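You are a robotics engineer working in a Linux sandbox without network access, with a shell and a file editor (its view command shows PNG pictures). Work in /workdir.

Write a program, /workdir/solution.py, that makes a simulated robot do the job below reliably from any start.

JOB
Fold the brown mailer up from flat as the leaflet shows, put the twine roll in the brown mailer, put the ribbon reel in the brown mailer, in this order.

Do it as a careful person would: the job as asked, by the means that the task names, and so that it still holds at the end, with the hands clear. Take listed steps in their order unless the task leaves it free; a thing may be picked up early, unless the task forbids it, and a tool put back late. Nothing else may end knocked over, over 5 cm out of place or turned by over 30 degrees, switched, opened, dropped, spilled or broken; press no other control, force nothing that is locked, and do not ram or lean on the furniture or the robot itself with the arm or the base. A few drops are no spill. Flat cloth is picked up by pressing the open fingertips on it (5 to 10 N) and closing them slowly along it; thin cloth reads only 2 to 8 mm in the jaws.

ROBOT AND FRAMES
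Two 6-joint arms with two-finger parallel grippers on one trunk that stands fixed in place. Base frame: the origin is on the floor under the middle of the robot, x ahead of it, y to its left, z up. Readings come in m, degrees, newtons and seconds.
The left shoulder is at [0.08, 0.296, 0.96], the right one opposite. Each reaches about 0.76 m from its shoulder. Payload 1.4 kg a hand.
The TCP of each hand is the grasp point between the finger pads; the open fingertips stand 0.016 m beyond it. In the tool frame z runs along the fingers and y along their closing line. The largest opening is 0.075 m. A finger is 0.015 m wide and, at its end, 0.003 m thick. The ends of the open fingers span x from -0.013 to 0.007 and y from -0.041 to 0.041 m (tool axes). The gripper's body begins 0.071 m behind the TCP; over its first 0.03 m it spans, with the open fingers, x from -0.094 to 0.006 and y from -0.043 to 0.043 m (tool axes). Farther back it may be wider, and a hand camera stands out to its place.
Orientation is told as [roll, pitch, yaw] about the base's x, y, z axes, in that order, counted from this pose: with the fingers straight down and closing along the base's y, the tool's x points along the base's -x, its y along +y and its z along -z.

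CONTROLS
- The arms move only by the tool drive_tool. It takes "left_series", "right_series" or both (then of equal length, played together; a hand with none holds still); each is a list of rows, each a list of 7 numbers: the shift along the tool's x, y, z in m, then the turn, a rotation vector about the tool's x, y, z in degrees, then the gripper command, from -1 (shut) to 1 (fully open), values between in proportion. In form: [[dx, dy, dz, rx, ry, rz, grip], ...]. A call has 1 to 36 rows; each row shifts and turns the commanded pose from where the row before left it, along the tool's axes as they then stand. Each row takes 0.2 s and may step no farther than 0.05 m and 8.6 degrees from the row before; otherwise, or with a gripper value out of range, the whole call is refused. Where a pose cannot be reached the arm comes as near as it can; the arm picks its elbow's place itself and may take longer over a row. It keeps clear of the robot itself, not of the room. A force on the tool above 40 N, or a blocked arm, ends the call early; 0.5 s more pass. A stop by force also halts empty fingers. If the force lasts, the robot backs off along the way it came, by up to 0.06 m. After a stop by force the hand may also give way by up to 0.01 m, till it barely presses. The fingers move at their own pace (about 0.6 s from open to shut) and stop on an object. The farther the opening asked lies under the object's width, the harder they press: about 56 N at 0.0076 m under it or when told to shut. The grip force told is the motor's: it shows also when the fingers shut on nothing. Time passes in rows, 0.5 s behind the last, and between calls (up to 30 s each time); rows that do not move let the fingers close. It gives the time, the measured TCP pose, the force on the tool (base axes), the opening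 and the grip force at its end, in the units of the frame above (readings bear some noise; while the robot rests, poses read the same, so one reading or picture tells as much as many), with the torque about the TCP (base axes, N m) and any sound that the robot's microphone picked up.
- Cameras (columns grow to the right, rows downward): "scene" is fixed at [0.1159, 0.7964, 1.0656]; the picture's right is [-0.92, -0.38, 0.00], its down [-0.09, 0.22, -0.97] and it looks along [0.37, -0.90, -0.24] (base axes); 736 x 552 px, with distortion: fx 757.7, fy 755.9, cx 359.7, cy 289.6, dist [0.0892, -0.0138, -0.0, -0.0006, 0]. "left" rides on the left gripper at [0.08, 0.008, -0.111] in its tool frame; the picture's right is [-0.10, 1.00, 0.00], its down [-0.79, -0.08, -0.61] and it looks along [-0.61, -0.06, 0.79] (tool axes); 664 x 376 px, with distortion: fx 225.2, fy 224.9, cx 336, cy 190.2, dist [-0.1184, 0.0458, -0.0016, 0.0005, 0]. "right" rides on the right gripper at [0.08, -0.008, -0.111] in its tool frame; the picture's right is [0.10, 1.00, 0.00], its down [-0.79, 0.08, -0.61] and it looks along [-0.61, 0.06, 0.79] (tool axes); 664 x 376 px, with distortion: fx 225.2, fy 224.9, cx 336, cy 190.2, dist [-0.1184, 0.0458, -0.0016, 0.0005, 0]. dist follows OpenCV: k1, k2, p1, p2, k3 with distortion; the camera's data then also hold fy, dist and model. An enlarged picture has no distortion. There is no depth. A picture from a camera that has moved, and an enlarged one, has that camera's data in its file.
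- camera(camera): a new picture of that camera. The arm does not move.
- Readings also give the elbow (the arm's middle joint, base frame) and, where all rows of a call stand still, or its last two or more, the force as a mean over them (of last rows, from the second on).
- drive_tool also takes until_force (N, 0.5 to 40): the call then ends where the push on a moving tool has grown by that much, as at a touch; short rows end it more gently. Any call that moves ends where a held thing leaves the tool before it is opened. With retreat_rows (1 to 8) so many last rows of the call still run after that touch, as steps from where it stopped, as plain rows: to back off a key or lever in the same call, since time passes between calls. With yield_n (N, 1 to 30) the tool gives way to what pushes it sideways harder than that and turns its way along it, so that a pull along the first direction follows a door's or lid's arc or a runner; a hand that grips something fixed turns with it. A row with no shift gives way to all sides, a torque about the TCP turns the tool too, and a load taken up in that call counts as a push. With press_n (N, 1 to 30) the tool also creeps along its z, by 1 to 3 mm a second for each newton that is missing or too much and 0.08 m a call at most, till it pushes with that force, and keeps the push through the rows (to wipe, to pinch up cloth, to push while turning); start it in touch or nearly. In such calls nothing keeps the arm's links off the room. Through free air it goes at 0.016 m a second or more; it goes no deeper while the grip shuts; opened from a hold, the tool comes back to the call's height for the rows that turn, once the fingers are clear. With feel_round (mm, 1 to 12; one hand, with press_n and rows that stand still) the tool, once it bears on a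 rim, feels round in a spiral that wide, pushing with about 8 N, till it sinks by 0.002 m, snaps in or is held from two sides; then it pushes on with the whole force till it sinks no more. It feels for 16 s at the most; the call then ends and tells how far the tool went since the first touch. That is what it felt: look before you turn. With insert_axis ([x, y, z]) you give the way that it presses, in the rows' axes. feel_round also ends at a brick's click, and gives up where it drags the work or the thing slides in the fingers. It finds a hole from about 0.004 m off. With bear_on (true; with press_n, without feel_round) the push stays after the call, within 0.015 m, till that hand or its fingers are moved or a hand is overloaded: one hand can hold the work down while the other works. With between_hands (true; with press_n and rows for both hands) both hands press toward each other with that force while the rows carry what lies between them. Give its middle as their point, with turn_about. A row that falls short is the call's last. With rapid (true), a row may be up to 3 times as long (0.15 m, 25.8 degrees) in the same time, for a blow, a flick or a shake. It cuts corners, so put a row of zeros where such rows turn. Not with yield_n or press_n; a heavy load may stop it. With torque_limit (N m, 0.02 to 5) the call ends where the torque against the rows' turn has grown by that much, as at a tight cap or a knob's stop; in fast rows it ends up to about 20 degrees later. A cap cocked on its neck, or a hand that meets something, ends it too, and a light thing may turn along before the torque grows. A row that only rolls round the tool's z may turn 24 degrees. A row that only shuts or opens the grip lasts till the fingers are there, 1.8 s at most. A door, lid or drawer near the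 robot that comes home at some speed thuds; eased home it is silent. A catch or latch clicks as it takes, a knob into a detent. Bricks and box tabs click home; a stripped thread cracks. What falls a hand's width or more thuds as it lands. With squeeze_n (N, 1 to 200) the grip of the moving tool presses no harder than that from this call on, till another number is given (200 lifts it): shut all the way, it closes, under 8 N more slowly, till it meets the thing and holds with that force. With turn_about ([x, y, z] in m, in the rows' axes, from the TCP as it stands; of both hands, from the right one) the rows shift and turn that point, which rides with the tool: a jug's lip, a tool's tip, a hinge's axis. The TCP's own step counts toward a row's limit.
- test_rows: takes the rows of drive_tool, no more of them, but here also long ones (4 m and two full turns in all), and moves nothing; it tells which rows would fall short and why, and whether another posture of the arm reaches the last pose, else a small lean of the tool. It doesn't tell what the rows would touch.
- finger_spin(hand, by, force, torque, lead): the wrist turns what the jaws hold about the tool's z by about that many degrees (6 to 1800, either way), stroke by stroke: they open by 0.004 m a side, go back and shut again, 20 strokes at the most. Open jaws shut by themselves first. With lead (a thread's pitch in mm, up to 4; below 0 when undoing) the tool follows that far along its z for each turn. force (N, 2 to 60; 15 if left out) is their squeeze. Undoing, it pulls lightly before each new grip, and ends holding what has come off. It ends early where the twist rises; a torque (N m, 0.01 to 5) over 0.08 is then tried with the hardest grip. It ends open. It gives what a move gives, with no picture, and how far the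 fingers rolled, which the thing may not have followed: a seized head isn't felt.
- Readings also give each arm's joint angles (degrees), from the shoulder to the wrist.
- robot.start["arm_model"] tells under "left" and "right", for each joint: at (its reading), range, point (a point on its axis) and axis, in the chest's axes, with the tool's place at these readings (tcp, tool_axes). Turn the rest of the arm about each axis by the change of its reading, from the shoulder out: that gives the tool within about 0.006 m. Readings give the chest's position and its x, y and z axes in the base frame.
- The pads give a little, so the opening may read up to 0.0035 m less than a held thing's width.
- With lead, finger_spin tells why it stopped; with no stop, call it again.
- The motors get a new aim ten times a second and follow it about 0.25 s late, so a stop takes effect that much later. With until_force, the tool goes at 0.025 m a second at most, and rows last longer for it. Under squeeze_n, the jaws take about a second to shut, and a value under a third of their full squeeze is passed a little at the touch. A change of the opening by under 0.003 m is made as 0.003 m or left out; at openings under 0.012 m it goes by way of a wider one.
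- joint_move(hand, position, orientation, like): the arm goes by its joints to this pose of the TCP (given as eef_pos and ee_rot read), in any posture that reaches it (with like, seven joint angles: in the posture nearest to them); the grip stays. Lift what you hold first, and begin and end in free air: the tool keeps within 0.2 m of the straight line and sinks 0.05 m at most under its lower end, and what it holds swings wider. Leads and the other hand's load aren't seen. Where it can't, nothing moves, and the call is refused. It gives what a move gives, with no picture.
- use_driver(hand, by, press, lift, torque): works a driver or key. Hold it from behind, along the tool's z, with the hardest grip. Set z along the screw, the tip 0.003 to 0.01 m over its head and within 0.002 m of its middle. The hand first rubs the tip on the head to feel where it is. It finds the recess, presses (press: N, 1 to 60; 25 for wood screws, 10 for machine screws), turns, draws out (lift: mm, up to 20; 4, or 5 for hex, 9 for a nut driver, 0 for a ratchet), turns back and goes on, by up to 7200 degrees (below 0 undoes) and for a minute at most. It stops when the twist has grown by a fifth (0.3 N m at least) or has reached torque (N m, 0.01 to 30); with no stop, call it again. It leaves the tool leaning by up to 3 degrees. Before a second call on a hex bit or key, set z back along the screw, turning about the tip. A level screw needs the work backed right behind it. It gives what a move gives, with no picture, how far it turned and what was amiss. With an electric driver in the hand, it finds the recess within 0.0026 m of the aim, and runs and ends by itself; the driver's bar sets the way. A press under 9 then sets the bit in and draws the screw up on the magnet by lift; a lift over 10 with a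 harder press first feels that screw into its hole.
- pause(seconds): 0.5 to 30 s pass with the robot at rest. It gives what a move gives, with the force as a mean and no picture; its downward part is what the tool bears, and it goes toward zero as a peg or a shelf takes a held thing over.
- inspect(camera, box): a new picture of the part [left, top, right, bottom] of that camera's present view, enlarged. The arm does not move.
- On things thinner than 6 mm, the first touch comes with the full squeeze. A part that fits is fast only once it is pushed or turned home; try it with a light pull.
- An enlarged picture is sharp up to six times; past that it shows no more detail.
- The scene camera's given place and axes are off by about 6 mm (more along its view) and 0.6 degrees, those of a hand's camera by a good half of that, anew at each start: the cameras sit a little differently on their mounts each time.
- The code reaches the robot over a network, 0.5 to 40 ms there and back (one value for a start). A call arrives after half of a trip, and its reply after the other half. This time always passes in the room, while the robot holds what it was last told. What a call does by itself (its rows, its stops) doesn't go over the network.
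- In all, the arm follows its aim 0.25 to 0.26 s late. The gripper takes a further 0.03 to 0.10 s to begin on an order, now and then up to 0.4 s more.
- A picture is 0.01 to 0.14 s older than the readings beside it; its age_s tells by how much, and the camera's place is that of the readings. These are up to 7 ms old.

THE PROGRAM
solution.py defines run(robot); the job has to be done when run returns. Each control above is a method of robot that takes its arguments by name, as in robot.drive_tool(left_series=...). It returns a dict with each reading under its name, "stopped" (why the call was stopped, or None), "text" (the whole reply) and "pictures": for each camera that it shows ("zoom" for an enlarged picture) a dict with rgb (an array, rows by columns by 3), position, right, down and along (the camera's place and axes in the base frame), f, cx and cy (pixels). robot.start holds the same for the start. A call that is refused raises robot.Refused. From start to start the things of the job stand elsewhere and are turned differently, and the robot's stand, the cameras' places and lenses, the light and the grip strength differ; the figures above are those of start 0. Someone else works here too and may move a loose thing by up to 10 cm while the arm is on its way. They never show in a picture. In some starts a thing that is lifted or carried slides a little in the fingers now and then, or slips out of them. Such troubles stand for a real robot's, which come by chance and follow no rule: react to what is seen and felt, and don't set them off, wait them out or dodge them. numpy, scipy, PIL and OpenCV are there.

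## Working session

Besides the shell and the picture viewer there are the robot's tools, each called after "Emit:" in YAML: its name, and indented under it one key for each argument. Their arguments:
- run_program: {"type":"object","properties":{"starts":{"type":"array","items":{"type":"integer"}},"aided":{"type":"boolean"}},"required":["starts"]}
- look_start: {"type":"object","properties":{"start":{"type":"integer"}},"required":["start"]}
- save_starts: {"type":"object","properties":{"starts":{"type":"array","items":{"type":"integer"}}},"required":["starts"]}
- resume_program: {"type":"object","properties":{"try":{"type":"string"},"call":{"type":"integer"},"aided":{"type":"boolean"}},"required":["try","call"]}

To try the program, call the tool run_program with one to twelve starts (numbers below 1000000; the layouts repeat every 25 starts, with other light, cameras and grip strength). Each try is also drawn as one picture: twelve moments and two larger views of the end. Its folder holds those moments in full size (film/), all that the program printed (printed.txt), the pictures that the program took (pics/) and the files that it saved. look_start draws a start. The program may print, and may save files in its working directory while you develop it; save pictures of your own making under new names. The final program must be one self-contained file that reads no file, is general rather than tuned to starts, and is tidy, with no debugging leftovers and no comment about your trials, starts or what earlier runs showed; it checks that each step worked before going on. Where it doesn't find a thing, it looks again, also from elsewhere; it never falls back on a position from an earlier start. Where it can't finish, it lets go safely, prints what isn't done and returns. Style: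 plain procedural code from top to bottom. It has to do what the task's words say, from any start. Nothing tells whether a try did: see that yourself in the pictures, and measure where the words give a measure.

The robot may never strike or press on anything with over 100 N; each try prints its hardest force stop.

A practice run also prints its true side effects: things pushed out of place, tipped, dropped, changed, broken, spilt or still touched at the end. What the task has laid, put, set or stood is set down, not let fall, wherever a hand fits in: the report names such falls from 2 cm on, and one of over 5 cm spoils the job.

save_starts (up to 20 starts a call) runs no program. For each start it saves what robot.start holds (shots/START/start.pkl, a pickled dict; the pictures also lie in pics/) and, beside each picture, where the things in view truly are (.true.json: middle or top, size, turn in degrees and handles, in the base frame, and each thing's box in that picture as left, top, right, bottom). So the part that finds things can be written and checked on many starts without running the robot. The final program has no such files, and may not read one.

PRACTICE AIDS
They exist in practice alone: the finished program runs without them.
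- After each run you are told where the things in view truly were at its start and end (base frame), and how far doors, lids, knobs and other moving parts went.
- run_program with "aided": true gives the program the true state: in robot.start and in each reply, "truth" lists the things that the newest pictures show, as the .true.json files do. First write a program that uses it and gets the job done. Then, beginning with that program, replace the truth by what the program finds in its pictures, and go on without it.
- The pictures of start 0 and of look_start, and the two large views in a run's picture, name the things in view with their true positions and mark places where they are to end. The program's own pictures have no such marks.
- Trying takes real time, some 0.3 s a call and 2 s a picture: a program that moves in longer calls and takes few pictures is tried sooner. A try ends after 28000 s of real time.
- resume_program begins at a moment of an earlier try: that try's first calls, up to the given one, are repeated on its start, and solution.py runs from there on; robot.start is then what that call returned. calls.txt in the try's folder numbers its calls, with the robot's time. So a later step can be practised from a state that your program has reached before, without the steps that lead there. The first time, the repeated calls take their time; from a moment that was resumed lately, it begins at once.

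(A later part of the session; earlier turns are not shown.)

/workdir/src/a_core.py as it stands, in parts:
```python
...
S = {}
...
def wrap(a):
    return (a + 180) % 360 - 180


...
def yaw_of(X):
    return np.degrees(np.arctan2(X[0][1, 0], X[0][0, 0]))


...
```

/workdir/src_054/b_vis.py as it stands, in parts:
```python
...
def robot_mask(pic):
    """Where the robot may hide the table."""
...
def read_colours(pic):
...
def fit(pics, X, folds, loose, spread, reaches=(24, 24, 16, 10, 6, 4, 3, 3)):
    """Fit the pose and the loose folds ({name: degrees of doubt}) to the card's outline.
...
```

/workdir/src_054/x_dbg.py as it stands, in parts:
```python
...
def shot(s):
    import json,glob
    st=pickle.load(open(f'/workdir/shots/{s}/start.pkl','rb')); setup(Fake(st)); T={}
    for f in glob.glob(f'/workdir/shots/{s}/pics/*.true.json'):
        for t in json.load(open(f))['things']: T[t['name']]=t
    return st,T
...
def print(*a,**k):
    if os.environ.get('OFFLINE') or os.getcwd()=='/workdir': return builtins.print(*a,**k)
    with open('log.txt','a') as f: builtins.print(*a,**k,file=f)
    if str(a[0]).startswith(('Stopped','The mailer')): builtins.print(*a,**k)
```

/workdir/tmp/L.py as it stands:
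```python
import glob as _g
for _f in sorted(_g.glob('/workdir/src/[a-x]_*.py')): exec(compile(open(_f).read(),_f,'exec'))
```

View /workdir/runs/055_start4/film.png

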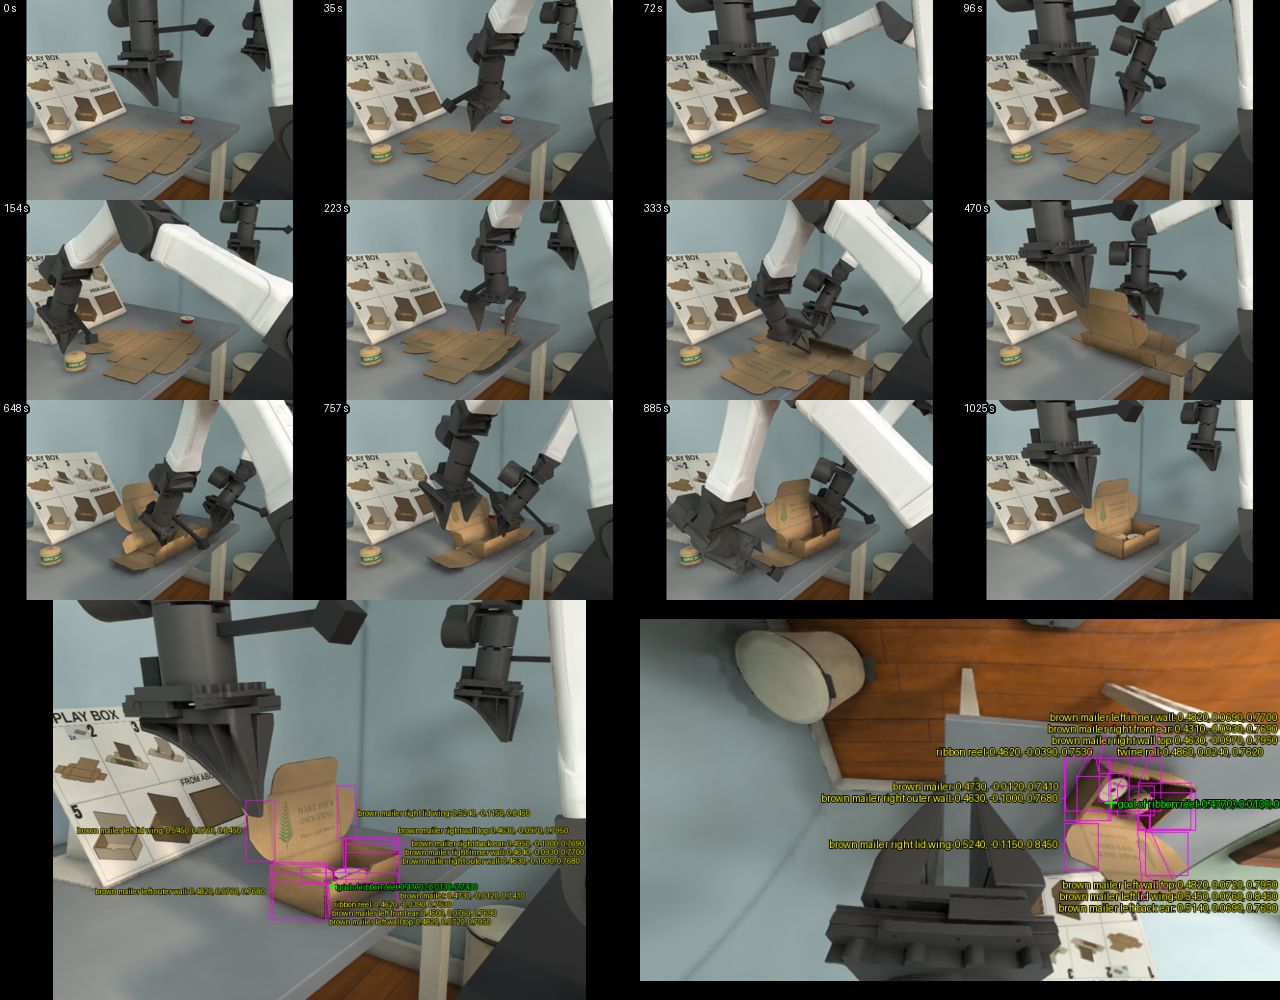

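```bash
cd /workdir
cat > tmp/t62.py <<'E'
import os; os.environ['OFFLINE']='1'
exec(open('tmp/L.py').read())
import glob,sys
shot(0)
def load(f):
    pic,X,folds,D=pickle.load(open(f,'rb')); S.update(D); read_colours(pic); pic['robot']=robot_mask(pic); return pic,X,folds
res={}
for f in sorted(glob.glob('runs/055_start4/v*.pkl'))[:11]+[g for s in (3,11,17,22) for g in sorted(glob.glob(f'runs/054_start{s}/v*.pkl'))[-16:-10]]:
    pic,X,tf=load(f)
    if X is None or pic['camera']=='scene': continue
    folds={**S['folds'],**tf}
    out=[]
    for sp,dl in (((10,10,1.5,.3,.3,4),2),((10,10,.1,.05,.05,4),2),((10,10,10,3,3,4),2)):
        F=fit([pic],X,folds,{n:dl for n,a in folds.items() if abs(a)>3 and not n.endswith('ear')},sp,(8,6,4,3,3))
        out.append(str(np.round(X[0].T@(F['X'][1]-X[1])*1000,1))+f" y{wrap(yaw_of(F['X'])-yaw_of(X)):.1f}")
    print(f[5:],pic['camera'][0],np.round(X[0].T@(pic['position']-X[1])*1000).astype(int),*out,F['hits'],round(F['share'],2))
E
python3 tmp/t62.py
```

```text
055_start4/v023.pkl r [ 162 -140  173] [ 2.2 -2.1 -1.4] y0.1 [ 1.9 -3.3 -0. ] y0.3 [ 2.7 -0.8 -3.7] y0.2 224 0.94
055_start4/v024.pkl l [-167 -144  178] [-2.6 -1.5 -1.8] y-0.1 [-2.1 -2.4 -0. ] y-0.1 [-2.7 -0.8 -3. ] y0.0 244 0.97
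055_start4/v025.pkl l [-167 -153  175] [-0.8 -1.6 -1.7] y0.4 [-0.6 -2.6 -0. ] y0.4 [-0.9 -1.  -2.8] y0.4 232 0.97
055_start4/v026.pkl r [ 168 -141  174] [ 3.  -2.7 -1.3] y0.9 [ 2.9 -3.5 -0. ] y1.0 [ 3.  -3.  -1.2] y0.8 229 0.94
055_start4/v027.pkl r [ 173 -140  173] [ 3.5 -2.1 -1.2] y0.3 [ 3.8 -3.  -0. ] y0.5 [ 3.5 -1.4 -2.1] y0.2 152 0.53
055_start4/v028.pkl r [ 168 -144  173] [ 3.3 -2.8 -0.1] y-0.1 [ 3.3 -2.8 -0. ] y-0.1 [ 3.3 -2.  -0.9] y-0.3 182 0.89
055_start4/v029.pkl l [-169 -144  177] [-1.9 -0.9 -0.9] y0.0 [-1.8 -1.4 -0. ] y-0.0 [-2.1  0.  -2.2] y0.2 239 0.96
055_start4/v030.pkl l [-173 -144  174] [-10.9  -1.3  -0.5] y0.0 [-11.5  -1.5   0. ] y0.1 [-4.7  0.  -1.6] y0.7 160 0.56
055_start4/v031.pkl l [-174 -141  172] [-3.1 -0.7 -0.5] y0.1 [-3.2 -1.  -0. ] y-0.1 [-3.5  0.2 -1.6] y0.7 194 0.96
055_start4/v032.pkl l [-175 -144  175] [-2.  -0.4 -3. ] y0.1 [-3.5 -1.8 -0. ] y0.3 [-2.4 -1.4 -2.1] y0.1 254 0.93
055_start4/v033.pkl l [ -46 -157  142] [1.3 1.1 2. ] y0.5 [1.8 2.6 0. ] y0.6 [1.3 0.4 2.7] y0.4 247 0.98
054_start3/v024.pkl r [ 172 -146  173] [ 1.3 -0.6 -1.5] y0.1 [ 1.  -1.4 -0. ] y0.0 [ 1.3 -0.5 -1.7] y0.1 285 0.98
054_start3/v025.pkl r [ 181 -137  168] [ 2.9  0.2 -1.2] y0.2 [ 2.7 -0.5 -0. ] y0.3 [ 2.9  0.3 -1.4] y0.2 273 0.98
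054_start3/v026.pkl r [ 185 -133  168] [ 2.   0.4 -1.1] y0.6 [ 1.9 -0.3 -0. ] y0.7 [ 2.   0.3 -1. ] y0.6 249 0.99
054_start3/v027.pkl l [-173 -144  164] [-2.6  0.9 -1.9] y0.3 [-2.4 -0.2 -0. ] y0.2 [-2.5  0.5 -1.4] y0.5 274 0.97
054_start3/v028.pkl l [-187 -135  161] [-3.1  1.2 -1.3] y0.1 [-3.1  0.4 -0. ] y0.1 [-3.1  0.9 -1.1] y0.2 270 0.97
054_start3/v029.pkl l [-178 -139  161] [-3.3  1.6 -1.5] y0.5 [-3.2  0.9 -0. ] y0.5 [-3.3  1.2 -0.9] y0.6 268 0.98
054_start11/v019.pkl r [ 181 -132  162] [ 2.9  0.  -0.6] y-0.1 [ 2.8 -0.4 -0. ] y-0.1 [ 2.9 -0.1 -0.5] y-0.2 238 0.96
054_start11/v020.pkl l [-174 -143  164] [-0.9 -0.4 -2.5] y-0.4 [-0.8 -1.7 -0. ] y-0.5 [-0.9 -0.6 -2.2] y-0.4 268 0.95
054_start11/v021.pkl l [-185 -138  162] [-1.4 -0.6 -1.8] y0.1 [-1.4 -1.6 -0. ] y0.0 [-1.4 -1.  -1.3] y0.2 258 0.97
054_start11/v022.pkl l [-180 -138  162] [-1.2 -0.1 -2. ] y0.1 [-1.  -1.2 -0. ] y0.1 [-1.2 -0.3 -1.8] y0.2 259 0.96
054_start11/v023.pkl l [-176 -142  173] [-0.9 -0.3 -1.9] y-1.0 [-0.8 -1.3 -0. ] y-1.0 [-1.   0.2 -2.9] y-0.7 219 0.94
054_start11/v024.pkl l [-171 -143  174] [-1.2  0.1 -2.3] y-0.8 [-1.  -1.1 -0. ] y-0.9 [-1.1 -0.2 -1.9] y-0.7 292 0.96
054_start17/v018.pkl r [ 183 -133  163] [ 3.2 -1.  -0.1] y1.0 [ 3.2 -1.  -0. ] y1.0 [ 3.1 -1.3  0.4] y0.9 258 0.98
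054_start17/v019.pkl r [ 178 -137  167] [ 3.7 -0.5  0. ] y0.9 [ 3.7 -0.5 -0. ] y0.9 [ 3.6 -0.9  0.5] y0.8 259 0.98
054_start17/v020.pkl l [-169 -149  164] [-0.4 -0.  -2.2] y0.5 [-0.1 -1.3 -0. ] y0.4 [-0.4 -0.2 -2.1] y0.5 288 0.97
054_start17/v021.pkl l [-175 -143  163] [-1.3  0.2 -1.9] y-0.1 [-1.1 -0.8 -0. ] y-0.2 [-1.3  0.1 -1.8] y-0.1 285 0.99
054_start17/v022.pkl l [-177 -145  162] [-1.2  0.7 -2.1] y0.2 [-0.9 -0.6 -0. ] y0.1 [-1.1  0.4 -1.7] y0.3 269 0.97
054_start17/v023.pkl l [-172 -148  176] [-0.8  0.3 -2. ] y0.1 [-0.5 -0.7 -0. ] y0.1 [-0.8  0.4 -2.3] y0.2 234 0.99
054_start22/v017.pkl r [ 181 -140  159] [ 2.1 -2.  -1.3] y-0.1 [ 1.9 -2.8 -0. ] y-0.0 [ 2.1 -2.1 -1.1] y-0.1 255 0.97
054_start22/v018.pkl r [ 181 -138  157] [ 2.5 -1.5 -0.5] y0.0 [ 2.4 -1.8 -0. ] y0.1 [ 2.4 -1.9  0. ] y-0.1 260 0.96
054_start22/v019.pkl r [ 186 -134  156] [ 2.4 -1.2 -0.6] y0.5 [ 2.3 -1.5 -0. ] y0.5 [ 2.4 -1.4 -0.3] y0.4 248 0.97
054_start22/v020.pkl l [-177 -150  171] [-1.1 -2.3 -3.6] y0.2 [-0.8 -4.3 -0. ] y0.0 [-1.  -2.4 -3.4] y0.4 284 0.99
054_start22/v021.pkl l [-190 -145  168] [-2.3 -1.7 -3.6] y0.5 [-2.2 -3.6 -0. ] y0.4 [-2.3 -1.7 -3.7] y0.6 279 0.98
054_start22/v022.pkl l [-190 -145  168] [-2.4 -2.3 -3.5] y-0.1 [-2.2 -4.1 -0. ] y-0.3 [-2.4 -2.3 -3.5] y-0.0 277 0.99
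```

```bash
cd /workdir && ls && wc -l src/*.py
```

```text
dev
mk.sh
pics
runs
shots
solution.py
src
src_052
src_054
start0
tmp
  242 src/a_core.py
  313 src/b_vis.py
  103 src/c_cal.py
  167 src/c_find.py
  330 src/d_fold.py
  217 src/d_side.py
  225 src/e_job.py
   99 src/x_dbg.py
 1696 total
```

```bash
cd /workdir && cat src/a_core.py
```

```text
import cv2
import numpy as np
from scipy.optimize import least_squares
from scipy.spatial.transform import Rotation

TABLE = 0.74
HANDS = ('left', 'right')
SIDE = {'left': -1, 'right': 1}
OTHER = {'left': 'right', 'right': 'left'}
DOWN = np.diag([-1., 1., -1.])
JOINTS = [0, 1, 3, 4, 5, 6]
STIFFNESS = np.array([80., 80., 80., 10., 10., 10.])
S = {}


class Stuck(Exception):
    """A step did not work, however often it was tried."""


# ---------------------------------------------------------------- geometry

def A(*v):
    return np.array(v, float)


def rot(x=0., y=0., z=0.):
    return cv2.Rodrigues(np.radians(A(x, y, z)))[0]


def rotvec(R):
    return np.degrees(Rotation.from_matrix(R).as_rotvec())


def wrap(a):
    return (a + 180) % 360 - 180


def sin(a):
    return np.sin(np.radians(a))


def cos(a):
    return np.cos(np.radians(a))


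def unit(v):
    return v / (np.linalg.norm(v, axis=-1, keepdims=True) + 1e-12)


def flat_pose(x, y, yaw):
    return rot(z=yaw), A(x, y, TABLE)


def yaw_of(X):
    return np.degrees(np.arctan2(X[0][1, 0], X[0][0, 0]))


def stance(az=0., tilt=0., lean=0., flip=False):
    """Tool axes: closing along the y of a frame turned by az, fingers tilted toward that y,
    wrist leaning to the camera's side, which is that frame's -x (+x if flipped)."""
    return rot(z=az) @ rot(x=tilt) @ rot(z=180 * flip) @ rot(y=-lean) @ DOWN


# ---------------------------------------------------------------- arms

def setup(robot):
    start = robot.start
    S.clear()
    S.update(robot=robot, last=start, arm={}, cmd={}, grip={}, offset={}, mount={}, cast={}, unsure=set(HANDS),
             folds={}, at={}, pins={}, clicks=0)
    C, c = np.array(start['chest axes']).T, np.array(start['chest position'])
    for h in HANDS:
        m = start['arm_model'][h]
        S['arm'][h] = dict(at=np.array(m['at'])[JOINTS], range=np.array(m['range'])[JOINTS],
                           point=np.array(m['point'])[JOINTS] @ C.T + c,
                           axis=unit(np.array(m['axis'])[JOINTS] @ C.T), p=C @ m['tcp'] + c,
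                           R=Rotation.from_matrix(C @ np.array(m['tool_axes']).T).as_matrix())
        S['cmd'][h] = reading(h)
        S['grip'][h] = min(width(h), 75.)
        S['offset'][h], S['mount'][h] = np.zeros(6), np.zeros(6)
    S['mount']['scene'] = np.zeros(6)


def reading(h):
    turn = Rotation.from_euler('xyz', S['last'][h + '_ee_rot'], degrees=True).as_matrix()
    return np.array(S['last'][h + '_eef_pos']), turn @ DOWN


def joints(h):
    return np.array(S['last'][h + '_joint angles'])[JOINTS]


def width(h):
    return S['last'][h + '_width'] * 1000


def forward(h, q):
    """TCP place and axes, and each joint's point and axis."""
    m = S['arm'][h]
    R, t, points, axes = np.eye(3), np.zeros(3), [], []
    for a, p, d in zip(m['axis'], m['point'], np.radians(q - m['at'])):
        points.append(R @ p + t)
        axes.append(R @ a)
        Q = cv2.Rodrigues(a * d)[0]
        t, R = t + R @ (p - Q @ p), R @ Q
    return R @ m['p'] + t, R @ m['R'], np.array(points), np.array(axes)


def inverse(h, p, R):
    """Joint angles for a pose, and the degrees left to the nearest limit."""
    m, s = S['arm'][h], SIDE[h]
    d = p - m['point'][0]
    q = A(s * np.degrees(np.arctan2(d[1], d[0])), 40, 90, 50, 90, 0)
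    D = forward(h, q)[1].T @ R
    q[5] = s * np.degrees(np.arctan2(D[1, 0] - D[0, 1], D[0, 0] + D[1, 1]))
    for _ in range(40):
        P, Q, points, axes = forward(h, q)
        e = np.r_[p - P, 0.2 * cv2.Rodrigues(R @ Q.T)[0].ravel()]
        if np.linalg.norm(e) < 1e-4:
            break
        J = np.vstack([np.cross(axes, P - points).T, 0.2 * axes.T])
        step = np.degrees(J.T @ np.linalg.solve(J @ J.T + 1e-4 * np.eye(6), e))
        q += step * min(1, 25 / np.abs(step).max())
    q = wrap(q)
    off_trunk = min((p + R @ A(0.1, 0, -0.12))[0] - 0.14, points[4, 0] - 0.16)
    spare = min(np.minimum(q - m['range'][:, 0], m['range'][:, 1] - q).min(), q[2] - 30, 500 * off_trunk)
    return q, spare if np.linalg.norm(e) < 1e-3 else -99


def shifted(h, q, pose, dq):
    """The pose, reached at joint angles q, after they have changed by dq."""
    (p0, R0), (p1, R1) = forward(h, q)[:2], forward(h, q + dq)[:2]
    return pose[0] + p1 - p0, R1 @ R0.T @ pose[1]


def true_pose(h):
    return shifted(h, joints(h), reading(h), S['offset'][h])


def command(h, p, R, push=None, at=None):
    """What to order so that the TCP truly stands at (p, R) while pushing with a force at a point."""
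    q = inverse(h, p, R)[0]
    dq = -S['offset'][h]
    if push is not None:
        points, axes = forward(h, q)[2:]
        dq = dq + np.degrees(np.cross(axes, at - points) @ push / STIFFNESS)
    return shifted(h, q, (p, R), dq)


def rows_for(h, way, step, turn):
    (p, R), rows = S['cmd'][h], []
    for q, Q, opening in way:
        spin = rotvec(R.T @ Q)
        n = int(max(1, np.ceil(np.linalg.norm(q - p) / step - 1e-6), np.ceil(np.linalg.norm(spin) / turn)))
        for grip in np.linspace(S['grip'][h], S['grip'][h] if opening is None else opening, n + 1)[1:]:
            rows.append([float(x) for x in (*(R.T @ (q - p) / n), *(spin / n), grip / 37.5 - 1)])
            R = R @ rot(*(spin / n))
        p, R, S['grip'][h] = q, Q, grip
    S['cmd'][h] = p, R
    return rows


def drive(ways, step=0.03, turn=8, still=0, **options):
    """Run the hands through their waypoints (place, axes, opening in mm). False if cut short."""
    series = {h: rows_for(h, way, step, turn) for h, way in ways.items()}
    n = max(len(rows) for rows in series.values()) + still
    for h, rows in series.items():
        rows += [[0, 0, 0, 0, 0, 0, float(S['grip'][h] / 37.5 - 1)]] * (n - len(rows))
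    for i in range(0, n, 36):
        reply = S['robot'].drive_tool(**{h + '_series': rows[i:i + 36] for h, rows in series.items()}, **options)
        S['last'] = reply
        S['clicks'] += any('heard' in line and 'click' in line for line in reply['text'].split('\n'))
        if reply['stopped'] or 'short by' in reply['text']:
            print('CUT', str(reply['stopped'])[:70], [l[55:170] for l in reply['text'].split('\n') if 'short' in l])  # DEV
            if S.get('loud'): print(reply['text'])  # DEV
            for h in HANDS if reply['stopped'] else series:
                S['cmd'][h] = reading(h)
                S['unsure'].add(h)
            if reply['stopped'] and set(S['pins']) - set(series):
                drive({h: way[:1] for h, way in S['pins'].items()}, step=0.012)
            return False
    return True


def go(h, *way, **options):
    return drive({h: way}, **options)


def set_grip(h, opening, **options):
    return go(h, (*S['cmd'][h], opening), **options)


def jump(h, p, R):
    """A move by the joints, which also makes the commanded pose known again."""
    angles = Rotation.from_matrix(R @ DOWN).as_euler('xyz', degrees=True)
    try:
        S['last'] = S['robot'].joint_move(hand=h, position=[float(x) for x in p],
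                                          orientation=[float(x) for x in angles])
    except S['robot'].Refused as e:
        print('REFUSED', e)  # DEV
        return False
    S['cmd'][h] = np.array(p), R
    S['unsure'].discard(h)
    return True


def swing(h, p, R, opening=None):
    """Waypoints through free air on which the joints turn evenly."""
    p0, R0 = S['cmd'][h]
    q0, q1 = inverse(h, p0, R0)[0], inverse(h, p, R)[0]
    n = int(max(np.abs(q1 - q0).max() / 6, np.linalg.norm(p - p0) / 0.035)) + 1
    way = [(p0 + (p - p0) * k / n, forward(h, q0 + (q1 - q0) * k / n)[1], opening) for k in range(1, n)]
    return way + [(p, R, opening)]


def home(h):
    return A(0.33, -0.33 * SIDE[h], 0.97), DOWN


def approach(h, waypoint, height=0.88):
    """Through free air to a waypoint, keeping the TCP above a height until right over it."""
    p, R, opening = waypoint
    p0, R0 = S['cmd'][h]
    over = A(*p[:2], max(height, p[2]))
    if np.linalg.norm((p - p0)[:2]) > 0.03 or np.linalg.norm(rotvec(R0.T @ R)) > 20 or h in S['unsure']:
        if p0[2] < height - 0.002:
            go(h, (A(*p0[:2], height), R0, None), step=0.045)
        go(h, *swing(h, over, R, opening), step=0.04)
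        if h in S['unsure']:
            jump(h, over, R)
    return go(h, waypoint, step=0.04)


def retire(h):
    p, R = S['cmd'][h]
    if np.linalg.norm(p - home(h)[0]) < 0.001 and h not in S['unsure']:
        return
    if p[2] < 0.85:
        go(h, (A(p[0], p[1], 0.86), R, None), step=0.045)
    go(h, *swing(h, *home(h), 0), step=0.045)
    if h in S['unsure']:
        jump(h, *home(h))
```

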